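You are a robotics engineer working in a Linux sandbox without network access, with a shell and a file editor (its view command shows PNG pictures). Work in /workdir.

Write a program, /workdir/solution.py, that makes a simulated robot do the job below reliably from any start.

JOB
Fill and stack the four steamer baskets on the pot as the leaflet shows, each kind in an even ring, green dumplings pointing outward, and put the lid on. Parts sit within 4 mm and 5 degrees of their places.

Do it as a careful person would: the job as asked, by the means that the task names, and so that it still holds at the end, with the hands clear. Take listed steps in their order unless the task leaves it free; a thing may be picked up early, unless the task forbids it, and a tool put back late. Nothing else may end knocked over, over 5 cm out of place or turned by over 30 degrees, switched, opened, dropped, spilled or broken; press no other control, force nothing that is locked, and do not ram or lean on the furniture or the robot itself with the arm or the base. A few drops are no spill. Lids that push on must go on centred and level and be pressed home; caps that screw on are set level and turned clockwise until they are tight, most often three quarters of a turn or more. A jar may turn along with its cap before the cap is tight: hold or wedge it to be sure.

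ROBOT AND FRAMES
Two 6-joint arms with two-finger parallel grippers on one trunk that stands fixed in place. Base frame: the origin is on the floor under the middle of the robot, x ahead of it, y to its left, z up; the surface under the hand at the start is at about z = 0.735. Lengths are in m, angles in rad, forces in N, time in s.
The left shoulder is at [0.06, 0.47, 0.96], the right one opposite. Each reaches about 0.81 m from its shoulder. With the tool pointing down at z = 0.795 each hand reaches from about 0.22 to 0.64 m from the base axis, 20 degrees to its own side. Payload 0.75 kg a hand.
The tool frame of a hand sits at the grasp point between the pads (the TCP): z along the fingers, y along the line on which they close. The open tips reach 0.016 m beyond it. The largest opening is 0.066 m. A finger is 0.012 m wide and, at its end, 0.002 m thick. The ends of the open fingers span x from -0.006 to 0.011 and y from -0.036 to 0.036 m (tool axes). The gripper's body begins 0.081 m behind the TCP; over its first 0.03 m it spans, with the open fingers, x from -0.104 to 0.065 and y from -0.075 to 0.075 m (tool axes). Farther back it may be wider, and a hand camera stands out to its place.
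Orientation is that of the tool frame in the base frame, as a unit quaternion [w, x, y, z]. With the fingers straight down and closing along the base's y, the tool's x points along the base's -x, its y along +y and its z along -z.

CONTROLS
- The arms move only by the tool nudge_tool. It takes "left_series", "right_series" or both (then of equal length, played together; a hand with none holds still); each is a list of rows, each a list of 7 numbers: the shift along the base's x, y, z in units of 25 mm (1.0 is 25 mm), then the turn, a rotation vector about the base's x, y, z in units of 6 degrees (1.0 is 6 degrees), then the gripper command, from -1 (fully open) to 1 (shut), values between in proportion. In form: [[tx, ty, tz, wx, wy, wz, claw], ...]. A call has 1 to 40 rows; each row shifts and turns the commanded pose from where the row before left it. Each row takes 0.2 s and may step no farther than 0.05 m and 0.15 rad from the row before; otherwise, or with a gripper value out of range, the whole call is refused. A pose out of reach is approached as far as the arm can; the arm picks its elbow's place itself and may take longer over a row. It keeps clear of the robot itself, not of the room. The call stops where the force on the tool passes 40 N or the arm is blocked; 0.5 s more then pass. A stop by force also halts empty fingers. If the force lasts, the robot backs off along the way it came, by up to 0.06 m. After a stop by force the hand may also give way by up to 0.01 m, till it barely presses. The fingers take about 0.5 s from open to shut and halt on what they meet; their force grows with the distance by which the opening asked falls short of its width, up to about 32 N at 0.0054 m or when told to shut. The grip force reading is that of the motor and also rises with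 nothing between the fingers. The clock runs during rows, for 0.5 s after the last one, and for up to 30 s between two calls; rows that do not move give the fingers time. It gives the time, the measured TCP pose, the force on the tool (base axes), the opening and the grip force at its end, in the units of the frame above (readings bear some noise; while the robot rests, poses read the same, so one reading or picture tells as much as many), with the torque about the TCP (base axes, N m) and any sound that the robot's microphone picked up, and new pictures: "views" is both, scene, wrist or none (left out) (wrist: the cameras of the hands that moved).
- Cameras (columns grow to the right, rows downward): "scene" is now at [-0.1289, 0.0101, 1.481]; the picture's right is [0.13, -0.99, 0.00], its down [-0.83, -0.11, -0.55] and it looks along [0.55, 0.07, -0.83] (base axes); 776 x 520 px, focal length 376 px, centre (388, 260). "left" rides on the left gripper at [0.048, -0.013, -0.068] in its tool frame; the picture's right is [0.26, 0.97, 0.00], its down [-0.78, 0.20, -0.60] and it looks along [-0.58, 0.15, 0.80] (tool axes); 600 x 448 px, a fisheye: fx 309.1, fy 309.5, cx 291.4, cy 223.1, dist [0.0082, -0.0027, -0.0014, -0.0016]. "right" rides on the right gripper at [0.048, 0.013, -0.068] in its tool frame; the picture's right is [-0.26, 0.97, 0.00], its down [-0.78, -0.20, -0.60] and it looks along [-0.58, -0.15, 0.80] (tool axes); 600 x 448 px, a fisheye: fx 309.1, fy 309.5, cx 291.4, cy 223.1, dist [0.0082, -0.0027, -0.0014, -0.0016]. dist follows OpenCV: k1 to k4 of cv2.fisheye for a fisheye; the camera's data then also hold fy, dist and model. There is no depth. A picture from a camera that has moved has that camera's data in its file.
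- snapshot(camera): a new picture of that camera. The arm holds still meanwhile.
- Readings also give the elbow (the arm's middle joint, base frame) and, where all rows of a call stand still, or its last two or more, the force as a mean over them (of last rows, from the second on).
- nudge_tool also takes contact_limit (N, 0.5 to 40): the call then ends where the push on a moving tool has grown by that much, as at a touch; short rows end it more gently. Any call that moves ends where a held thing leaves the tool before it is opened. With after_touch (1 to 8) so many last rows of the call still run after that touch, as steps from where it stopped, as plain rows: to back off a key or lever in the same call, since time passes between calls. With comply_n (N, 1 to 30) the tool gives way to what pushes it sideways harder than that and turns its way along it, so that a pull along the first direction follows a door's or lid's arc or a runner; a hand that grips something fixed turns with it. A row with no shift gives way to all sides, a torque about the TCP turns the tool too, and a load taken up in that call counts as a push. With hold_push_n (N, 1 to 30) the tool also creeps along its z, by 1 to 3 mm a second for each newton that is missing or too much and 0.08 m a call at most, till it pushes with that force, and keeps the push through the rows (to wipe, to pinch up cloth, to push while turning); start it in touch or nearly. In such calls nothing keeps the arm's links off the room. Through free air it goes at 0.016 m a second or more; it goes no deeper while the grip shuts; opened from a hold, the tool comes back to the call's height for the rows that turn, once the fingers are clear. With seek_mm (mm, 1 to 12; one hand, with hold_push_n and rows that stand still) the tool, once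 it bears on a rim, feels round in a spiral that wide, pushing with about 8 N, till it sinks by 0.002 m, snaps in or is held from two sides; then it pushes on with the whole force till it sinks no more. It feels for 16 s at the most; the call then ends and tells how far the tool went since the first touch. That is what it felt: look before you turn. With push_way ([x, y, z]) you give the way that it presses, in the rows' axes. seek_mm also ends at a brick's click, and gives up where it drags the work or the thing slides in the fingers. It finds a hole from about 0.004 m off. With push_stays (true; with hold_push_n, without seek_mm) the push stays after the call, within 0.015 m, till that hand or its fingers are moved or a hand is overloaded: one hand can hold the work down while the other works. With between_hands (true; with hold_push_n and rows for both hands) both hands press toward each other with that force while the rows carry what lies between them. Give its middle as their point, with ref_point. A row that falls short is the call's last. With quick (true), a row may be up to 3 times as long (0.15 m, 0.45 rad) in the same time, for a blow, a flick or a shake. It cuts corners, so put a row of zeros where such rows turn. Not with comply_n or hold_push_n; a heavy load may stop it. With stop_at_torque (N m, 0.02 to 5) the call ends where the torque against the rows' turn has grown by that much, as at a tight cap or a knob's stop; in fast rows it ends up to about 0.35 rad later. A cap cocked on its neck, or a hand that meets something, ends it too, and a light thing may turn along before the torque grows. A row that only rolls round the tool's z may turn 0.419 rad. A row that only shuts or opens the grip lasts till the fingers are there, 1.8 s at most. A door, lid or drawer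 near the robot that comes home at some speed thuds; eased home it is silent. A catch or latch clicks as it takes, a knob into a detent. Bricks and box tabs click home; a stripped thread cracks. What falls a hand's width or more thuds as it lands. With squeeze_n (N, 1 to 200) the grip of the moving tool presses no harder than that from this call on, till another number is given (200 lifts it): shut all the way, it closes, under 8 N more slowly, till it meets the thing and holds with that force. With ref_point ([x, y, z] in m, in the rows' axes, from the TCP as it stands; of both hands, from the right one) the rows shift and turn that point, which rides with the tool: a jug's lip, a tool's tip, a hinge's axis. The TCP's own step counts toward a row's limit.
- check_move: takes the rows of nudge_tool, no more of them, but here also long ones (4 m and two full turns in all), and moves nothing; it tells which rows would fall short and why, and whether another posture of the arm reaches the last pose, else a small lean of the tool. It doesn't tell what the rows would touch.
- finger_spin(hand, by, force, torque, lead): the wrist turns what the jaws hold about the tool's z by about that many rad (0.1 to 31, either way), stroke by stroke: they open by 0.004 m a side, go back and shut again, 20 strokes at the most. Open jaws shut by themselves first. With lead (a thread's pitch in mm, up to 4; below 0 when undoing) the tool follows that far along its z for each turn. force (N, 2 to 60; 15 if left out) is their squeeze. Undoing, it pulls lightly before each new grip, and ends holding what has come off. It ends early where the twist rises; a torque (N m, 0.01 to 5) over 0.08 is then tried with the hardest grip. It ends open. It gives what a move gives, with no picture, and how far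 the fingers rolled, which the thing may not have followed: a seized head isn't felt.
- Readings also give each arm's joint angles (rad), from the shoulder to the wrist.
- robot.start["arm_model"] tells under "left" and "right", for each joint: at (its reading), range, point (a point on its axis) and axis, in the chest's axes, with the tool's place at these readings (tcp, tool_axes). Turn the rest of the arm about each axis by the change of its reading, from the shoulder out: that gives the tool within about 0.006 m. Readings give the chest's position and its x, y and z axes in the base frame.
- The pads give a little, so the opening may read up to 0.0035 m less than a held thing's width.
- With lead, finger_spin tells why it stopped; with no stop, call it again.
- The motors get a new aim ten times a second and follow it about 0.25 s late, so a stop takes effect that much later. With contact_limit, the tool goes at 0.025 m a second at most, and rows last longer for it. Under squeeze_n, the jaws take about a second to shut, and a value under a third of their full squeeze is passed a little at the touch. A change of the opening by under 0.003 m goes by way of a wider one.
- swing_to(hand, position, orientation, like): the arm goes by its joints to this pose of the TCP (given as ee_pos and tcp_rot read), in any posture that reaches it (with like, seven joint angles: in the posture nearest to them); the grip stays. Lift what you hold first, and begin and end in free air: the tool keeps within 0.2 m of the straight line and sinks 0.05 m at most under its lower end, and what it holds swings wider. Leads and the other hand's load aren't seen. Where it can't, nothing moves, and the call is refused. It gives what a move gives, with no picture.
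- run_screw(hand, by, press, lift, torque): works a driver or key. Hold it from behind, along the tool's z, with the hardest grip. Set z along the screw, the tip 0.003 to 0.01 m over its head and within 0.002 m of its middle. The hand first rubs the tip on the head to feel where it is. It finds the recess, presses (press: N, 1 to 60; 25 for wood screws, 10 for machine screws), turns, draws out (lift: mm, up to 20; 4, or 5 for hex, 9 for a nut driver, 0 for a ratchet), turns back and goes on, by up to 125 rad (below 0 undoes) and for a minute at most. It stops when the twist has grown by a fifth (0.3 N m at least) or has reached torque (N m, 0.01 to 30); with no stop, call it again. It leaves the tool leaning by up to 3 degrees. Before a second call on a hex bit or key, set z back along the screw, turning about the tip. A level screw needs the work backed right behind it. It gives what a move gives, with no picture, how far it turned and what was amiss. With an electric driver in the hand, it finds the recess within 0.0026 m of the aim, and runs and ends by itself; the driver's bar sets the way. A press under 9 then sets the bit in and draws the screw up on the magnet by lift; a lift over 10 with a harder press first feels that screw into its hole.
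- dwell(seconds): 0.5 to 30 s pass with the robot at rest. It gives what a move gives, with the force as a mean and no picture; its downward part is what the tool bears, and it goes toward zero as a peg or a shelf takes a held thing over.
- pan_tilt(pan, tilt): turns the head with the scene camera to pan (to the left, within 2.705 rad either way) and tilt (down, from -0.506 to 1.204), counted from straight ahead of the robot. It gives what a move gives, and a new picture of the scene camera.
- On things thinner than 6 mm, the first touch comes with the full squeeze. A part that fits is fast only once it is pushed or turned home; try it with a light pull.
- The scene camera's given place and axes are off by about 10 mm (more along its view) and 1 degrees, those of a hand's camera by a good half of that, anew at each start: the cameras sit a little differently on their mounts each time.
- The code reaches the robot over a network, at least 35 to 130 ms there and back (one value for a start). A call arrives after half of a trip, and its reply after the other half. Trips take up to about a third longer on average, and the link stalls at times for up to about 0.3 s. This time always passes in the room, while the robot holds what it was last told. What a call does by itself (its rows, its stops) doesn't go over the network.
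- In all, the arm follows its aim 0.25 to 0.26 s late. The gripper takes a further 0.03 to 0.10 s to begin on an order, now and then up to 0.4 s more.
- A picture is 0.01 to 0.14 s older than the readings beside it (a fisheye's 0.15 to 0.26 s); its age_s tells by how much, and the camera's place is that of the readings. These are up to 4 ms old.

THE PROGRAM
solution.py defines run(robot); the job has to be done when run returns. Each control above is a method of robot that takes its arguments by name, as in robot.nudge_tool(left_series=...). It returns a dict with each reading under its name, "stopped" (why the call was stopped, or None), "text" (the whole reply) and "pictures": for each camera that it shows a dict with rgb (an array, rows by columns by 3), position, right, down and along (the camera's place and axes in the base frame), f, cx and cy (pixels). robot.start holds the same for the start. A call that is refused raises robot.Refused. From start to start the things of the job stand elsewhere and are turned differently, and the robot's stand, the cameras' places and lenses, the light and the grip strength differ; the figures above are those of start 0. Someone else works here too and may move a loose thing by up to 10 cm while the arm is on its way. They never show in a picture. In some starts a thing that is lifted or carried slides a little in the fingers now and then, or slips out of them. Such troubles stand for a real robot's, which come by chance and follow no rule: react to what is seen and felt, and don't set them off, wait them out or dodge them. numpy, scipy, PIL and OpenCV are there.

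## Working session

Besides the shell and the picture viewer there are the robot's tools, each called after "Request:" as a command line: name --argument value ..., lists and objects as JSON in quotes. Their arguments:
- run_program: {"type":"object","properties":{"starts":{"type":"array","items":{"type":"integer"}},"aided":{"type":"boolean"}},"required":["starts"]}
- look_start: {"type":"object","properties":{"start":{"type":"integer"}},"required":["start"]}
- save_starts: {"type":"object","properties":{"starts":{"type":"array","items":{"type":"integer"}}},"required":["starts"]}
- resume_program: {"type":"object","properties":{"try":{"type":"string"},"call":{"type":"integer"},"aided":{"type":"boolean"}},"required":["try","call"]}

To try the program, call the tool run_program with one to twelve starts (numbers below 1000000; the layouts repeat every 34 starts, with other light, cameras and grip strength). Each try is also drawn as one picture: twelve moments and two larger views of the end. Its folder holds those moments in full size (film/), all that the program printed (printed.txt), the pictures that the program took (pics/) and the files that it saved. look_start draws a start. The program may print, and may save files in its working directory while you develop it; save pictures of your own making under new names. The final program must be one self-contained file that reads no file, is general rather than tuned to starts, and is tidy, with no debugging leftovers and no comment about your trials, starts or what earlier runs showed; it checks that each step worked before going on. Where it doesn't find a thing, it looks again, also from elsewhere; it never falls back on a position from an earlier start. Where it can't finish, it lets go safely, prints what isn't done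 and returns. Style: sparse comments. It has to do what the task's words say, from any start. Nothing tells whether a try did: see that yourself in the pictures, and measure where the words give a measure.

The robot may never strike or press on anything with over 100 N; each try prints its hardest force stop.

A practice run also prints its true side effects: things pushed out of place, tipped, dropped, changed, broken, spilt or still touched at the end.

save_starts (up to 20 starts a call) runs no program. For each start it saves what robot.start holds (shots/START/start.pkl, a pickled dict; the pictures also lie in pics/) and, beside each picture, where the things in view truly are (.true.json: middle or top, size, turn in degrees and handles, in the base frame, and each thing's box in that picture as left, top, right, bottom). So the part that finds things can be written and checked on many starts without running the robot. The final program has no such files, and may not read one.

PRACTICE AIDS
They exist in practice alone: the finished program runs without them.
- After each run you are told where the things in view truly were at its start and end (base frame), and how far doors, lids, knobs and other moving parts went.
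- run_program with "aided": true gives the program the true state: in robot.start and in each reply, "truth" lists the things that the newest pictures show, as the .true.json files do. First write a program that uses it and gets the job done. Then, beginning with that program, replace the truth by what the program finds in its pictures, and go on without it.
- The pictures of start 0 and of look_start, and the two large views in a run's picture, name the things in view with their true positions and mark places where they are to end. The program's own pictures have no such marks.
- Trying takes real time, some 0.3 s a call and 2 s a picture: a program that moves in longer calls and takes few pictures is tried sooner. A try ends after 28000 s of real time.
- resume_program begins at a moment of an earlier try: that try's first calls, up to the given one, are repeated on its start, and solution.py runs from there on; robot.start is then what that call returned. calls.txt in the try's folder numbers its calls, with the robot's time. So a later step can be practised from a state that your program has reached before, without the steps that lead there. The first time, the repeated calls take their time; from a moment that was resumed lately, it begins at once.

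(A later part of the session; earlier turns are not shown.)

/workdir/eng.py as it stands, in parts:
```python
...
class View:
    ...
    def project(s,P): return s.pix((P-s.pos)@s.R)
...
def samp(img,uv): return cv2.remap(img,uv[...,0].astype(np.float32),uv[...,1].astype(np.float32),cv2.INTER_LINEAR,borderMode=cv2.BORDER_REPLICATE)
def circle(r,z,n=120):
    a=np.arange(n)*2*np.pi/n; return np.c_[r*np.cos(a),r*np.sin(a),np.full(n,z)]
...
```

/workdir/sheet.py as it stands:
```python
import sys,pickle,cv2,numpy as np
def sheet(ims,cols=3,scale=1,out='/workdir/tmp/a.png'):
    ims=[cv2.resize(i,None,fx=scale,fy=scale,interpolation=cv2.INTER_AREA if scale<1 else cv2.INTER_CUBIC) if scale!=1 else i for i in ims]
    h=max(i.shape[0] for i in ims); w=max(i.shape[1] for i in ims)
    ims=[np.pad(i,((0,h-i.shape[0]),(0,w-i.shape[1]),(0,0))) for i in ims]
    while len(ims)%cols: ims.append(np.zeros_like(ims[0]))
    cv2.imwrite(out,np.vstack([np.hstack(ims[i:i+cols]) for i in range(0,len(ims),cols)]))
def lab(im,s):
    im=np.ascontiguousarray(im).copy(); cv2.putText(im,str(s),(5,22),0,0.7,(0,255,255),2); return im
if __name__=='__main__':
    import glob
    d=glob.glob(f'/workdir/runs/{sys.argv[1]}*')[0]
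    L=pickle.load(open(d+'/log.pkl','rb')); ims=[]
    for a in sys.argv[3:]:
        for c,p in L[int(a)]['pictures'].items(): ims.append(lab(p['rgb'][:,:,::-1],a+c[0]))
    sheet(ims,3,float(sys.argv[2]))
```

View /workdir/tmp/a.png

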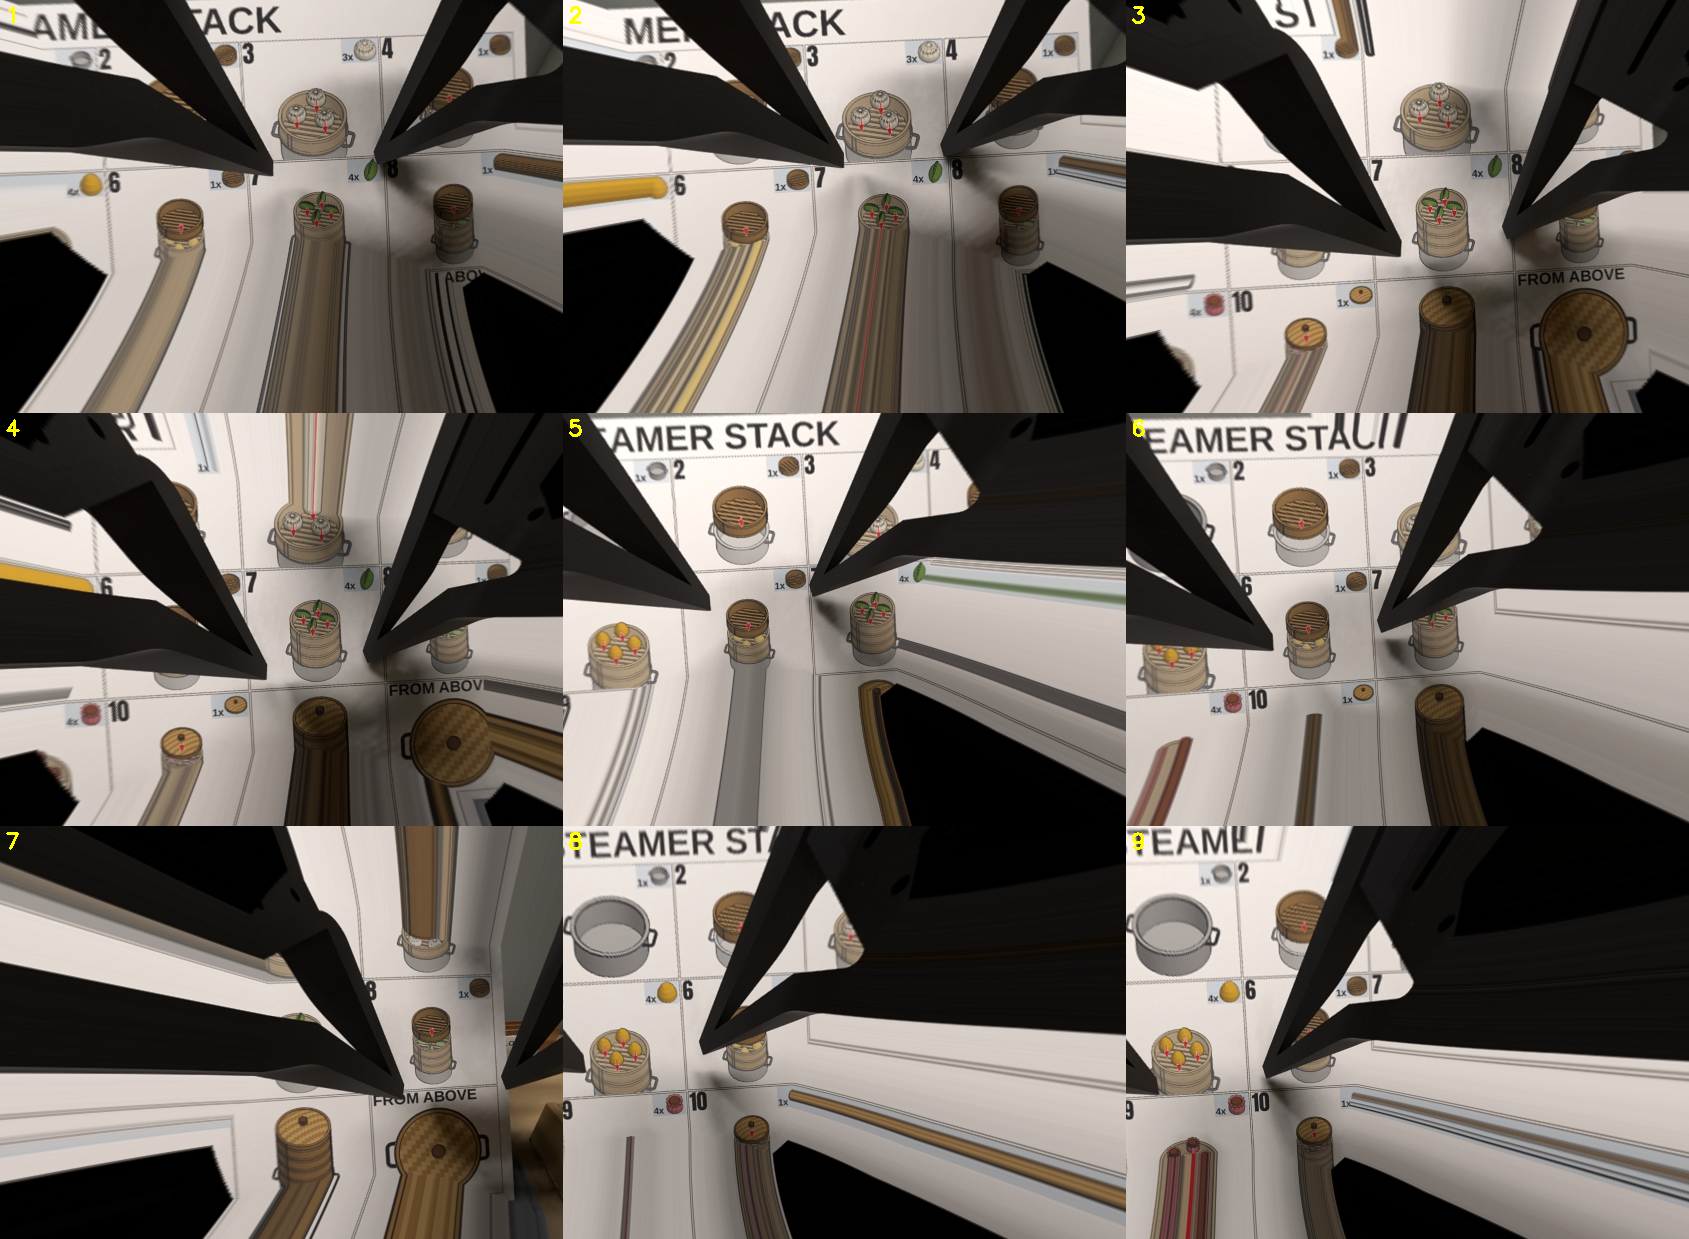

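```bash
cd /workdir; ls; cat geo.py kin.py eng.py base0.py an5.py; ls runs
```

```text
an1.py
an2.py
an3.py
an4.py
an5.py
base0.py
eng.py
geo.py
kin.py
pics
runs
sheet.py
shots
solution.py
start0
tmp
import numpy as np, cv2, json, pickle
def ray(c,uv):
    uv=np.atleast_2d(np.asarray(uv,float))
    if c.get('model')=='fisheye':
        x=(uv[:,0]-c['cx'])/c['f']; y=(uv[:,1]-c['cy'])/c['fy']
        rd=np.hypot(x,y)+1e-12; th=rd.copy(); k=c['dist']
        for _ in range(8):
            t2=th*th; th=rd/(1+t2*(k[0]+t2*(k[1]+t2*(k[2]+t2*k[3]))))
        d=np.c_[np.sin(th)*x/rd,np.sin(th)*y/rd,np.cos(th)]
    else:
        d=np.c_[(uv[:,0]-c['cx'])/c['f'],(uv[:,1]-c['cy'])/c['f'],np.ones(len(uv))]
        d/=np.linalg.norm(d,axis=1)[:,None]
    return d@np.array([c['right'],c['down'],c['along']])
def hit(c,uv,z):
    d=ray(c,uv); p=np.array(c['position'])
    return p+d*((z-p[2])/d[:,2])[:,None]
def proj(c,P):
    q=(np.atleast_2d(P)-np.array(c['position']))@np.array([c['right'],c['down'],c['along']]).T
    if c.get('model')=='fisheye':
        r=np.hypot(q[:,0],q[:,1])+1e-12; th=np.arctan2(r,q[:,2]); k=c['dist']; t2=th*th
        rd=th*(1+t2*(k[0]+t2*(k[1]+t2*(k[2]+t2*k[3]))))
        return np.c_[c['cx']+c['f']*rd*q[:,0]/r,c['cy']+c['fy']*rd*q[:,1]/r]
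    return np.c_[c['cx']+c['f']*q[:,0]/q[:,2],c['cy']+c['f']*q[:,1]/q[:,2]]
def start(i): return pickle.load(open(f'/workdir/shots/{i}/start.pkl','rb'))
import numpy as np
from scipy.spatial.transform import Rotation as Rot
np.set_printoptions(precision=4, suppress=True, linewidth=200)
def qmat(q): return Rot.from_quat([q[1],q[2],q[3],q[0]]).as_matrix()
def rv(v): return Rot.from_rotvec(v).as_matrix()
def logm(R): return Rot.from_matrix(R).as_rotvec()
J6=[0,1,3,4,5,6]
class Chain:
    def __init__(s,st,side):
        m=st['arm_model'][side]; c=np.array(st['chest position'])
        s.at=np.array(m['at'])[J6]; s.ax=np.array(m['axis'])[J6]; s.ax/=np.linalg.norm(s.ax,axis=1)[:,None]
        s.pt=np.array(m['point'])[J6]+c; s.tcp=np.array(m['tcp'])+c
        s.R0=Rot.from_matrix(np.array(m['tool_axes']).T).as_matrix()
    def fk(s,q):
        R=np.eye(3); t=np.zeros(3); A=[];P=[]
        for a,p,d in zip(s.ax,s.pt,q-s.at):
            A.append(R@a); P.append(R@p+t)
            Q=rv(a*d); t=t+R@(p-Q@p); R=R@Q
        p=R@s.tcp+t; A=np.array(A)
        return p,R@s.R0,np.vstack([np.cross(A,p-np.array(P)).T,A.T])
    def ik(s,p,R,q):
        q=np.array(q,float)
        for _ in range(50):
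            a,B,J=s.fk(q); e=np.r_[p-a,logm(R@B.T)]
            if np.abs(e).max()<1e-6: break
            d=np.linalg.solve(J.T@J+1e-6*np.eye(6),J.T@e); q+=d*min(1,0.3/np.abs(d).max())
        return q
from kin import *
import cv2, pickle
from sheet import sheet, lab
class View:
    def __init__(s,pic):
        s.rgb=pic['rgb']; s.pos=np.array(pic['position'],float)
        s.R=Rot.from_matrix(np.array([pic['right'],pic['down'],pic['along']]).T).as_matrix()
        s.f=np.array([pic['f'],pic.get('fy',pic['f'])]); s.c=np.array([pic['cx'],pic['cy']]); s.k=pic.get('dist')
        s.log=np.log(cv2.GaussianBlur(s.rgb.astype(np.float32),(0,0),0.8)+10)
    def pix(s,q):
        if s.k is None: return s.c+s.f*q[...,:2]/q[...,2:]
        r=np.hypot(q[...,0],q[...,1])+1e-12; th=np.arctan2(r,q[...,2]); t2=np.minimum(th*th,2); k=s.k
        return s.c+s.f*q[...,:2]*(th*(1+t2*(k[0]+t2*(k[1]+t2*(k[2]+t2*k[3]))))/r)[...,None]
    def project(s,P): return s.pix((P-s.pos)@s.R)
    def cray(s,uv):
        m=(np.asarray(uv,float)-s.c)/s.f
        if s.k is None:
            d=np.concatenate([m,np.ones_like(m[...,:1])],-1); return d/np.linalg.norm(d,axis=-1,keepdims=True)
        rd=np.linalg.norm(m,axis=-1,keepdims=True)+1e-12; th=rd.copy(); k=s.k
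        for _ in range(5):
            t2=th*th; th=rd/(1+t2*(k[0]+t2*(k[1]+t2*(k[2]+t2*k[3]))))
        return np.concatenate([m/rd*np.sin(th),np.cos(th)],-1)
    def ray(s,uv): return s.cray(uv)@s.R.T
    def hit(s,uv,z):
        d=s.ray(uv); return s.pos+d*(z-s.pos[2])/d[...,2:]
def samp(img,uv): return cv2.remap(img,uv[...,0].astype(np.float32),uv[...,1].astype(np.float32),cv2.INTER_LINEAR,borderMode=cv2.BORDER_REPLICATE)
def circle(r,z,n=120):
    a=np.arange(n)*2*np.pi/n; return np.c_[r*np.cos(a),r*np.sin(a),np.full(n,z)]
def draw(v,pts,scale=2,cols=None):
    im=cv2.resize(np.clip(255*(v.rgb[:,:,::-1]/255.)**0.8,0,255).astype(np.uint8),None,fx=scale,fy=scale,interpolation=cv2.INTER_CUBIC)
    for i,P in enumerate(pts):
        c=[(255,0,255),(255,255,0),(0,0,255),(0,255,0),(255,0,0),(0,255,255)][i%6]
        for p in P:
            if np.all(np.abs(p)<3000): cv2.circle(im,(int(round(((p[0]+.5)*scale-.5)*4)),int(round(((p[1]+.5)*scale-.5)*4))),4,c,-1,cv2.LINE_AA,2)
    return im
import numpy as np, cv2, pickle, time, os
from scipy.spatial.transform import Rotation as Rot
np.set_printoptions(precision=4, suppress=True, linewidth=200)
def qmat(q): return Rot.from_quat([q[1],q[2],q[3],q[0]]).as_matrix()
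def rv(v): return Rot.from_rotvec(v).as_matrix()
def logm(R): return Rot.from_matrix(R).as_rotvec()
DOWN=np.diag([-1.,1,-1])
rad=np.radians
def orient(heading,tilt=0,roll=0):
    return rv([0,0,heading])@rv([0,-tilt,0])@rv([0,0,roll])@DOWN
LOG=[]
class A:
    def __init__(s,robot,side):
        s.r=robot; s.side=side; s.last=robot.start; s.g=-1
        s.sh=np.array([0.06,0.47 if side=='left' else -0.47,0.96]); s.read(robot.start)
    def read(s,o):
        s.p=np.array(o[s.side+'_ee_pos']); s.R=qmat(o[s.side+'_tcp_rot']); s.w=o[s.side+'_gripper_width']
    def reach(s,p,R): return np.linalg.norm(p-0.2*R[:,2]-s.sh)
    def rel(s,d,w=(0,0,0),g=None,step=0.03,astep=0.12,hold=0,tag='',**kw):
        d=np.array(d,float); w=np.array(w,float)
        if g is not None: s.g=g
        n=max(1,int(np.ceil(max(np.linalg.norm(d)/step,np.linalg.norm(w)/astep))))
        rows=[list(d/n/0.025)+list(w/n/np.radians(6))+[s.g]]*n+[[0]*6+[s.g]]*hold
        p0=s.p;R0=s.R
        for i in range(0,len(rows),40):
            k=dict(kw)
            if i+40<len(rows): k.pop('views',None)
            o=s.r.nudge_tool(**{s.side+'_series':[[float(x) for x in r] for r in rows[i:i+40]]},**k)
            if o['stopped']: break
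        s.read(o); o['tag']=tag; o['side']=s.side; o['d']=d; o['wv']=w; LOG.append(o)
        print(len(LOG)-1,tag,s.side[0],'t',o['t'],'d',(d*1000).round(1),'got',((s.p-p0)*1000).round(1),'p',s.p,'rerr',np.degrees(logm(s.R@R0.T@rv(w).T)).round(1),'F',o[s.side+'_force'],'w',s.w,o[s.side+'_grip_force'],o['stopped'] or '', o.get('sound',''))
        return o
    def go(s,p=None,R=None,**kw):
        p=s.p if p is None else np.array(p,float); R=s.R if R is None else R
        if s.reach(p,R)>0.598: print('OUT OF REACH',s.reach(p,R))
        return s.rel(p-s.p,logm(R@s.R.T),**kw)
def save(): pickle.dump(LOG,open('log.pkl','wb'))
from eng import *
n=np.array([np.cos(np.radians(30)),0,-0.5]); up=np.array([0.5,0,np.cos(np.radians(30))])
L=pickle.load(open('runs/008_start12/log.pkl','rb'))
ims=[]
for i,o in enumerate(L):
    if o['tag']!='leaf': continue
    v=View(o['pictures']['right'])
    ys,ss=np.meshgrid(np.arange(0.0,-0.45,-0.0008),np.arange(0.31,-0.02,-0.0008))
    P=np.array([0.65,0,0.747])+ys[...,None]*np.array([0,1,0])+ss[...,None]*up
    ims.append(lab(samp(v.rgb[:,:,::-1].copy(),v.project(P)),i))
sheet(ims,3)
002_start1
004_start0
005_start0
006_start0
007_start0
008_start11
008_start12
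008_start5
```

```bash
cd /workdir; cat sheet.py; python3 an5.py; cat solution.py | tail -50
```

```text
import sys,pickle,cv2,numpy as np
def sheet(ims,cols=3,scale=1,out='/workdir/tmp/a.png'):
    ims=[cv2.resize(i,None,fx=scale,fy=scale,interpolation=cv2.INTER_AREA if scale<1 else cv2.INTER_CUBIC) if scale!=1 else i for i in ims]
    h=max(i.shape[0] for i in ims); w=max(i.shape[1] for i in ims)
    ims=[np.pad(i,((0,h-i.shape[0]),(0,w-i.shape[1]),(0,0))) for i in ims]
    while len(ims)%cols: ims.append(np.zeros_like(ims[0]))
    cv2.imwrite(out,np.vstack([np.hstack(ims[i:i+cols]) for i in range(0,len(ims),cols)]))
def lab(im,s):
    im=np.ascontiguousarray(im).copy(); cv2.putText(im,str(s),(5,22),0,0.7,(0,255,255),2); return im
if __name__=='__main__':
    import glob
    d=glob.glob(f'/workdir/runs/{sys.argv[1]}*')[0]
    L=pickle.load(open(d+'/log.pkl','rb')); ims=[]
    for a in sys.argv[3:]:
        for c,p in L[int(a)]['pictures'].items(): ims.append(lab(p['rgb'][:,:,::-1],a+c[0]))
    sheet(ims,3,float(sys.argv[2]))
rad=np.radians
def orient(heading,tilt=0,roll=0):
    return rv([0,0,heading])@rv([0,-tilt,0])@rv([0,0,roll])@DOWN
LOG=[]
class A:
    def __init__(s,robot,side):
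        s.r=robot; s.side=side; s.last=robot.start; s.g=-1
        s.sh=np.array([0.06,0.47 if side=='left' else -0.47,0.96]); s.read(robot.start)
    def read(s,o):
        s.p=np.array(o[s.side+'_ee_pos']); s.R=qmat(o[s.side+'_tcp_rot']); s.w=o[s.side+'_gripper_width']
    def reach(s,p,R): return np.linalg.norm(p-0.2*R[:,2]-s.sh)
    def rel(s,d,w=(0,0,0),g=None,step=0.03,astep=0.12,hold=0,tag='',**kw):
        d=np.array(d,float); w=np.array(w,float)
        if g is not None: s.g=g
        n=max(1,int(np.ceil(max(np.linalg.norm(d)/step,np.linalg.norm(w)/astep))))
        rows=[list(d/n/0.025)+list(w/n/np.radians(6))+[s.g]]*n+[[0]*6+[s.g]]*hold
        p0=s.p;R0=s.R
        for i in range(0,len(rows),40):
            k=dict(kw)
            if i+40<len(rows): k.pop('views',None)
            o=s.r.nudge_tool(**{s.side+'_series':[[float(x) for x in r] for r in rows[i:i+40]]},**k)
            if o['stopped']: break
        s.read(o); o['tag']=tag; o['side']=s.side; o['d']=d; o['wv']=w; LOG.append(o)
        print(len(LOG)-1,tag,s.side[0],'t',o['t'],'d',(d*1000).round(1),'got',((s.p-p0)*1000).round(1),'p',s.p,'rerr',np.degrees(logm(s.R@R0.T@rv(w).T)).round(1),'F',o[s.side+'_force'],'w',s.w,o[s.side+'_grip_force'],o['stopped'] or '', o.get('sound',''))
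        return o
    def go(s,p=None,R=None,**kw):
        p=s.p if p is None else np.array(p,float); R=s.R if R is None else R
        if s.reach(p,R)>0.598: print('OUT OF REACH',s.reach(p,R))
        return s.rel(p-s.p,logm(R@s.R.T),**kw)
def save(): pickle.dump(LOG,open('log.pkl','wb'))
def run(robot):
    L=A(robot,'left'); Rr=A(robot,'right'); rng=np.random.default_rng(1)
    T=[t for t in robot.start['truth'] if 'pot' in t['name']][0]['centre']; pot=np.array([T[0],T[1],0])
    n=np.array([np.cos(rad(30)),0,-0.5]); up=np.array([0.5,0,np.cos(rad(30))])
    L.go([0.33,0.33,1.0],hold=1)
    for (y,s,dist) in [(-0.29,0.205,0.115),(-0.29,0.2,0.11),(-0.29,0.13,0.11),(-0.28,0.125,0.108),(-0.19,0.2,0.12),(-0.19,0.13,0.11),(-0.39,0.13,0.11),(-0.10,0.13,0.12),(-0.10,0.12,0.115),(-0.12,0.075,0.13)]:
        pt=pot+[0.108,y,0.747]+up*s
        hd=np.arctan2(pt[1]+0.47,pt[0]-0.06)
        for t in range(24,60,2):
            R=orient(hd*0.8,rad(t)); al=R@np.array([-0.58,-0.15,0.80]); p=pt-al*(dist-0.084)+[0,0,0.005]
            if Rr.reach(p,R)<0.585: break
        if Rr.reach(p,R)<0.585 and p[2]>0.85: Rr.go(p,R,hold=1,views='wrist',tag='leaf')
    Rr.go([0.36,-0.3,1.0],DOWN)
    c=pot+[-0.12,0.26,0.93]
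    L.go(c,orient(-0.5),hold=1,views='wrist',tag='walk')
    for k in range(14):
        L.go(c+rng.uniform(-1,1,3)*0.012,orient(-0.5),hold=1,views='wrist',tag='walk')
    for k in range(16):
        L.go(c+rng.uniform(-1,1,3)*[0.06,0.09,0.05]+[0,0,0.02],orient(-0.5+[-2.2,-1,0,1,2.2][k*5//16]+rng.uniform(-.3,.3)),hold=1,views='wrist',tag='walk')
    save()
```

View /workdir/tmp/a.png

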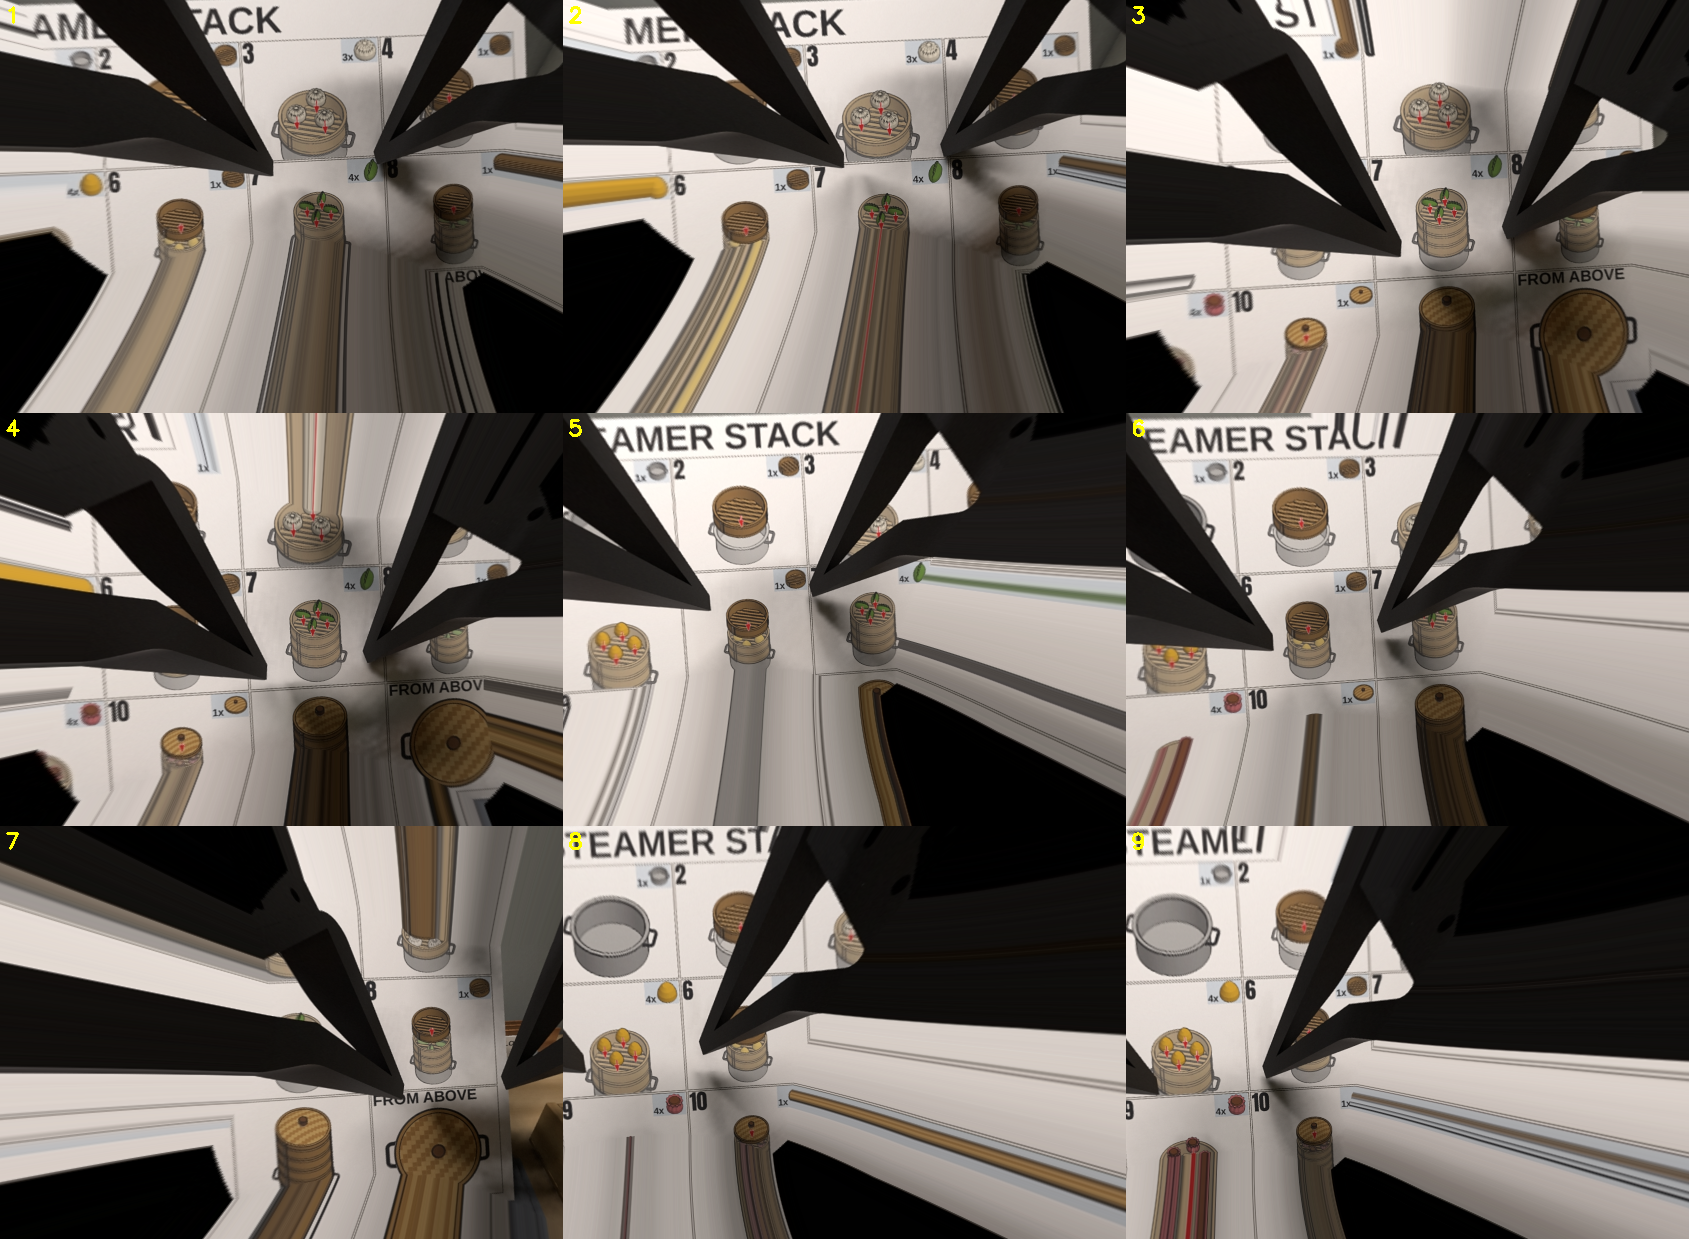

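```bash
cd /workdir; cat > an6.py <<'E'
from eng import *
import sys
n=np.array([np.cos(np.radians(30)),0,-0.5]); up=np.array([0.5,0,np.cos(np.radians(30))])
L=pickle.load(open('runs/008_start12/log.pkl','rb'))
def crop(i,u,vv,half=0.036,res=0.0001):
    v=View(L[i]['pictures']['right'])
    y0=-u*0.0008; s0=0.31-vv*0.0008
    ys,ss=np.meshgrid(y0-np.arange(-half,half,res),s0-np.arange(-half,half,res))
    P=np.array([0.65,0,0.747])+ys[...,None]*np.array([0,1,0])+ss[...,None]*up
    uv=v.project(P).astype(np.float32)
    im=cv2.remap(v.rgb[:,:,::-1].copy(),uv[...,0],uv[...,1],cv2.INTER_CUBIC)
    return np.clip(im*1.25,0,255).astype(np.uint8)
ims=[crop(1,313,118,0.04),crop(3,1443-1126,220,0.03,0.000075),crop(9,1180-1126,1060-826,0.036,0.00009),crop(5,620-563,652-413,0.036,0.00009)]
for k,i in enumerate(ims): cv2.imwrite(f'tmp/c{k}.png',i)
sheet(ims,2)
E
python3 an6.py
```

```text
(no output)
```

View /workdir/tmp/a.png

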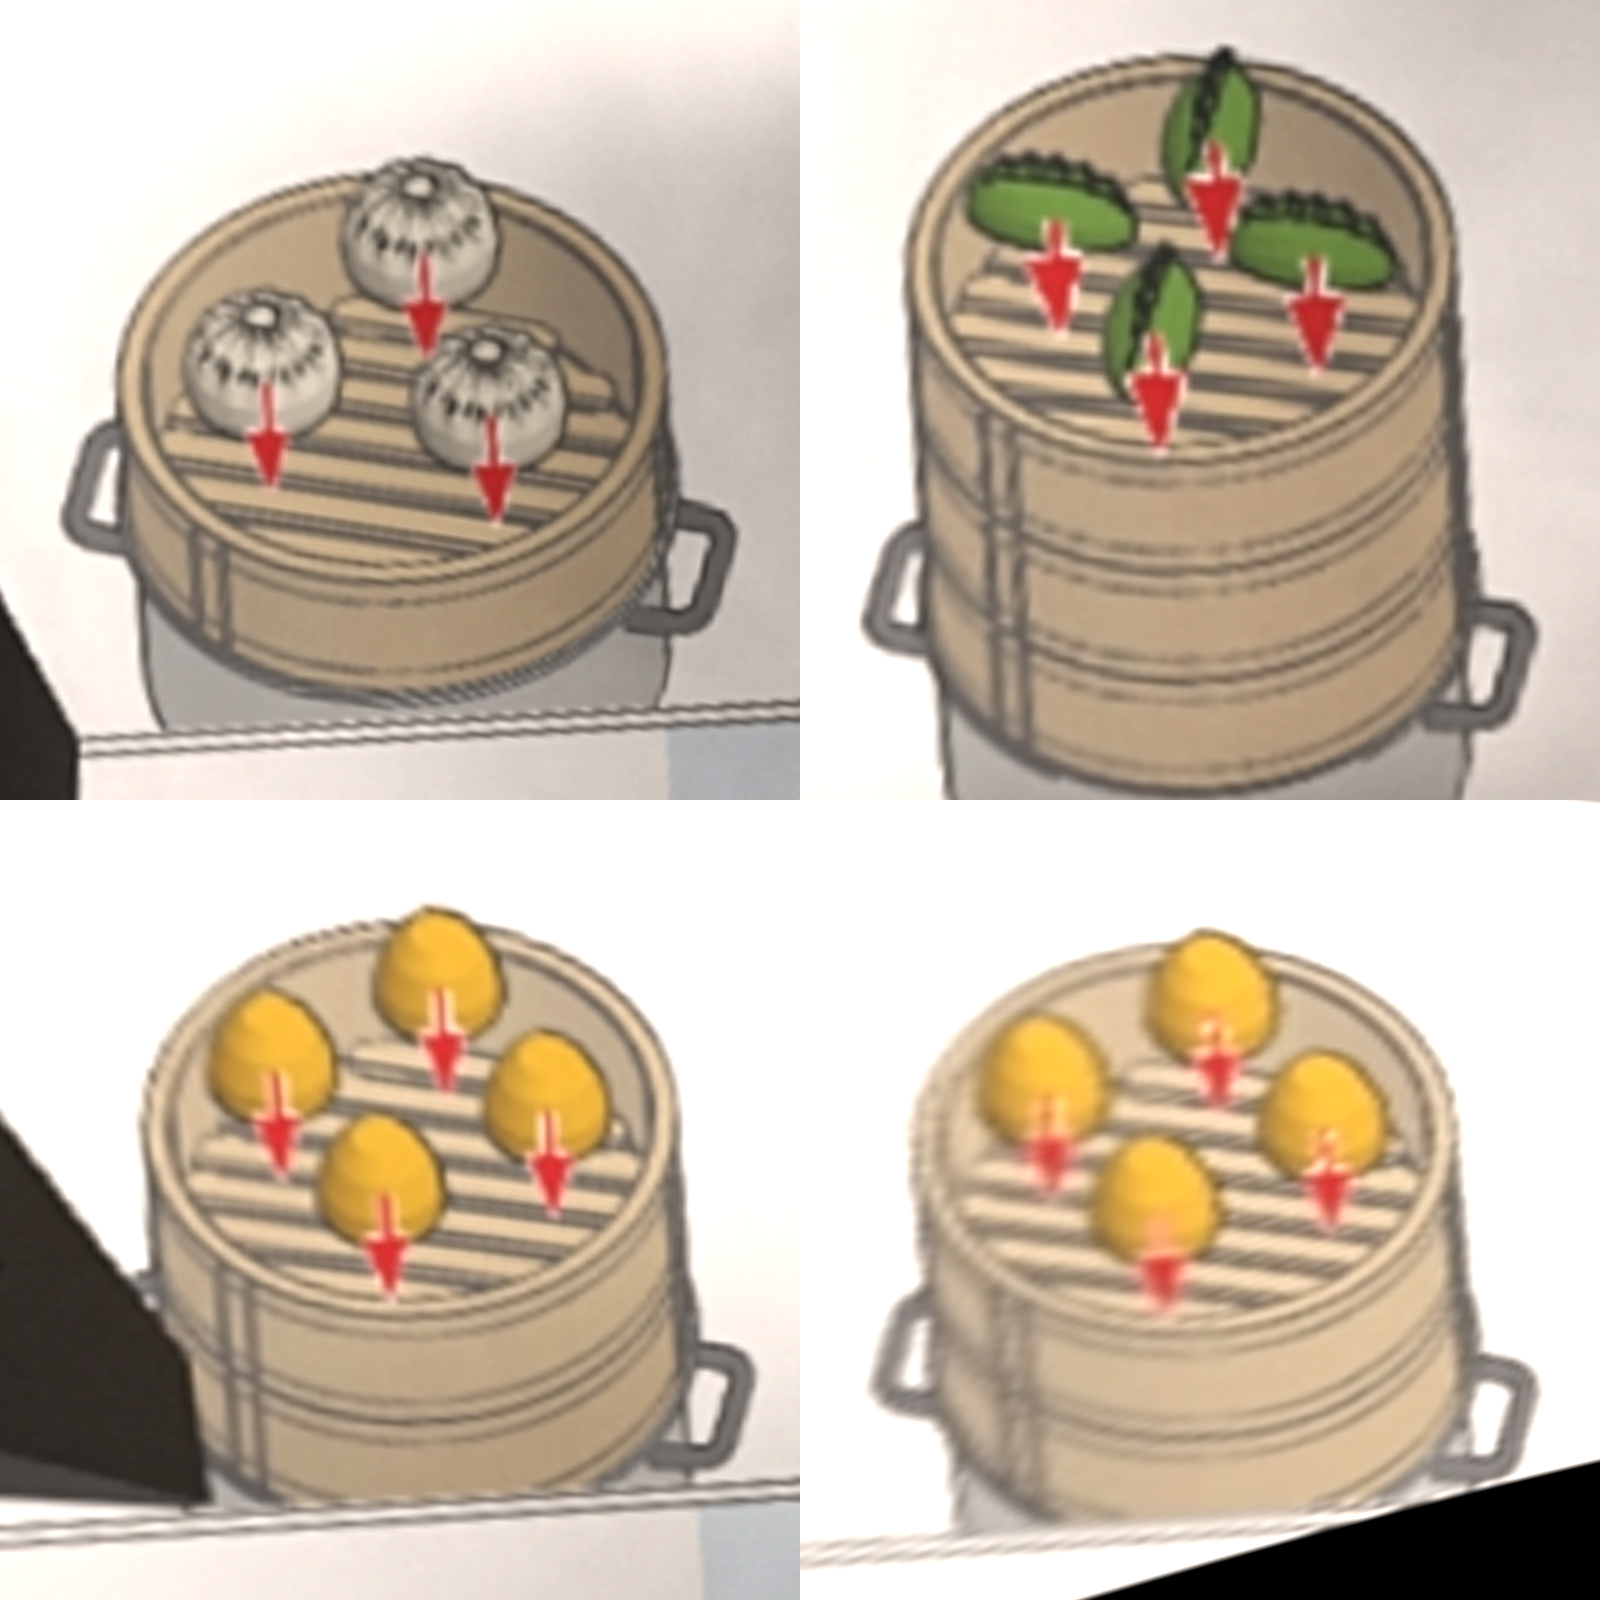

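```bash
cd /workdir; cat > an7.py <<'E'
from eng import *
import json
def fit(im,c,a,b):
    g=cv2.GaussianBlur(im.astype(np.float32).mean(2),(0,0),1.5)
    ang=-0.04
    for it in range(4):
        t=np.radians(np.arange(0,360,3)); 
        P=np.c_[a*np.cos(t),b*np.sin(t)]; N=np.c_[np.cos(t)/a,np.sin(t)/b]; N/=np.linalg.norm(N,axis=1)[:,None]
        Q=np.array([[np.cos(ang),-np.sin(ang)],[np.sin(ang),np.cos(ang)]]); P=P@Q.T+c; N=N@Q.T
        s=np.arange(-8,8.1,0.5); pr=samp(g,P[:,None]+N[:,None]*s[:,None]); k=pr.argmin(1)
        pts=(P+N*s[k][:,None])[(k>0)&(k<len(s)-1)]
        (c,(a,b),ang)=cv2.fitEllipse(pts.astype(np.float32)); c=np.array(c); a/=2;b/=2; ang=np.radians(ang)
    return c,a,b,ang,pts
def meas(im,c,a,b):
    c,a,b,ang,pts=fit(im,np.array(c,float),a,b)
    f=im.astype(float); m=((f[...,2]>1.9*f[...,1])&(f[...,2]>150)).astype(np.uint8)
    n,l,st,ce=cv2.connectedComponentsWithStats(m); k=np.argsort(-st[1:,4])[:4]+1; k=[i for i in k if st[i,4]>500]
    ce=ce[k]; Q=np.array([[np.cos(ang),-np.sin(ang)],[np.sin(ang),np.cos(ang)]])
    d=((ce-ce.mean(0))@Q)/[a,b]
    print(c,a,b,np.degrees(ang),st[k,4],np.linalg.norm(d,axis=1)*80,np.linalg.norm(d,axis=1).mean()*80,np.degrees(np.arctan2(d[:,1],d[:,0])+ang))
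    for p in pts: cv2.circle(im,tuple(p.astype(int)),2,(255,0,0),-1)
    return im
if __name__=='__main__':
  sheet([meas(cv2.imread('tmp/c0.png'),(392,378),273,205),meas(cv2.imread('tmp/c1.png'),(380,260),273,203),meas(cv2.imread('tmp/c2.png'),(411,319),268,198)],3,0.6)
E
python3 an7.py; ls runs/004_start0/pics | head -40
cat > an8.py <<'E'
from eng import *
import json
n=np.array([np.cos(np.radians(30)),0,-0.5]); up=np.array([0.5,0,np.cos(np.radians(30))])
ims=[]
for k in ('008','009','010'):
    c=json.load(open(f'runs/004_start0/pics/{k}_right.json')); c['rgb']=cv2.imread(f'runs/004_start0/pics/{k}_right.png')[:,:,::-1]
    c=c.get('camera',c)
    v=View(c)
    ys,ss=np.meshgrid(np.arange(0.15,-0.15,-0.0005),np.arange(0.2,-0.03,-0.0005))
    P=np.array([0.65,0,0.747])+ys[...,None]*np.array([0,1,0])+ss[...,None]*up
    ims.append(lab(samp(v.rgb[:,:,::-1].copy(),v.project(P)),k))
sheet(ims,3,out='tmp/b.png')
E
python3 an8.py
```

```text
[391.965  379.7504] 203.32093811035156 273.7576599121094 87.7738265991211 [1344 1187 1149] [38.1882 38.7679 39.3507] 38.7689363852198 [ 40.7833 -77.7159 160.8084]
[381.7335 261.979 ] 201.40206909179688 272.9980773925781 87.17418670654297 [2195 2075 2019 1979] [39.4539 39.0524 39.1478 39.9201] 39.393554561758805 [193.8981 -77.8879  12.6433 101.698 ]
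[410.5731 321.0526] 196.70240783691406 265.4591064453125 87.78003692626953 [1428 1240 1197 1179] [40.6768 42.0882 42.0565 41.3496] 41.54278265702577 [101.5    190.7537  11.6697 -78.4609]
000_left.json
000_left.png
000_right.json
000_right.png
000_scene.json
000_scene.png
002_right.json
002_right.png
004_right.json
004_right.png
005_right.json
005_right.png
006_right.json
006_right.png
008_right.json
008_right.png
009_right.json
009_right.png
010_right.json
010_right.png
012_right.json
012_right.png
014_scene.json
014_scene.png
```

View /workdir/tmp/b.png

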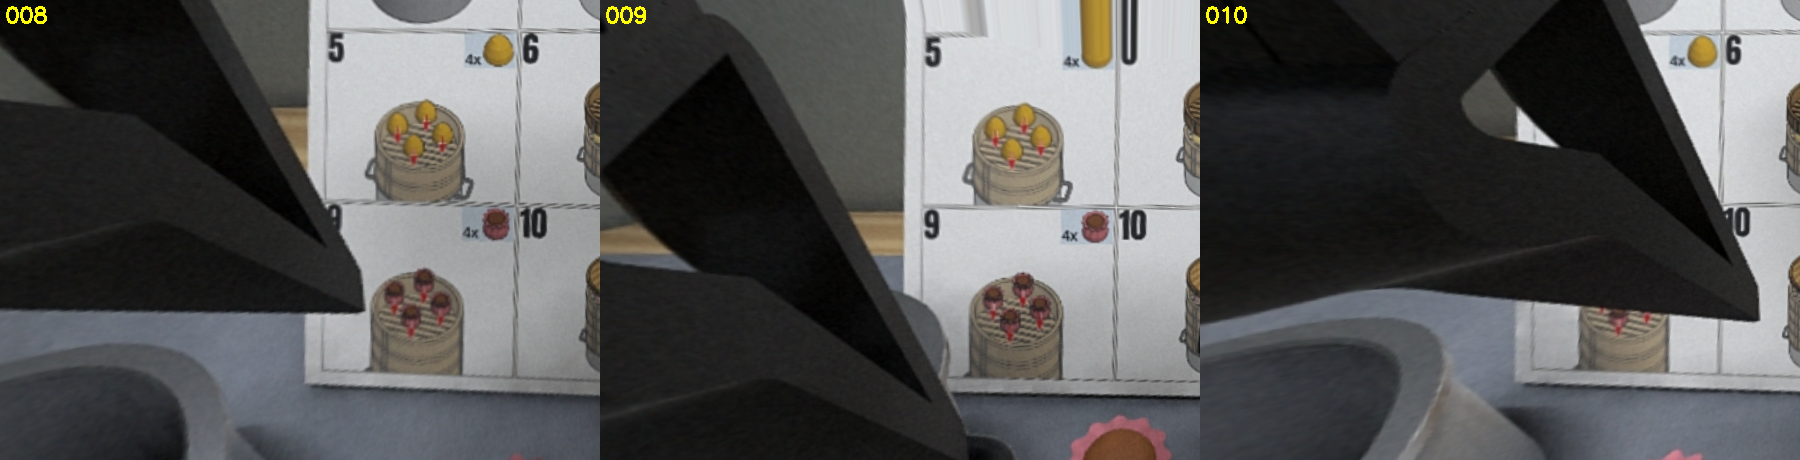

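```bash
cd /workdir; cat > an8.py <<'E'
from eng import *
import json
n=np.array([np.cos(np.radians(30)),0,-0.5]); up=np.array([0.5,0,np.cos(np.radians(30))])
ims=[]
for k,u,w in (('008',417,308),('009',416,312)):
    c=json.load(open(f'runs/004_start0/pics/{k}_right.json')); c['rgb']=cv2.imread(f'runs/004_start0/pics/{k}_right.png')[:,:,::-1]
    v=View(c); half=0.03; res=0.000075
    ys,ss=np.meshgrid(0.15-u*0.0005-np.arange(-half,half,res),0.2-w*0.0005-np.arange(-half,half,res))
    P=np.array([0.65,0,0.747])+ys[...,None]*np.array([0,1,0])+ss[...,None]*up
    uv=v.project(P).astype(np.float32)
    im=cv2.remap(v.rgb[:,:,::-1].copy(),uv[...,0],uv[...,1],cv2.INTER_CUBIC)
    ims.append(np.clip(im*1.5,0,255).astype(np.uint8))
sheet(ims,2,out='tmp/b.png')
E
python3 an8.py
```

```text
(no output)
```

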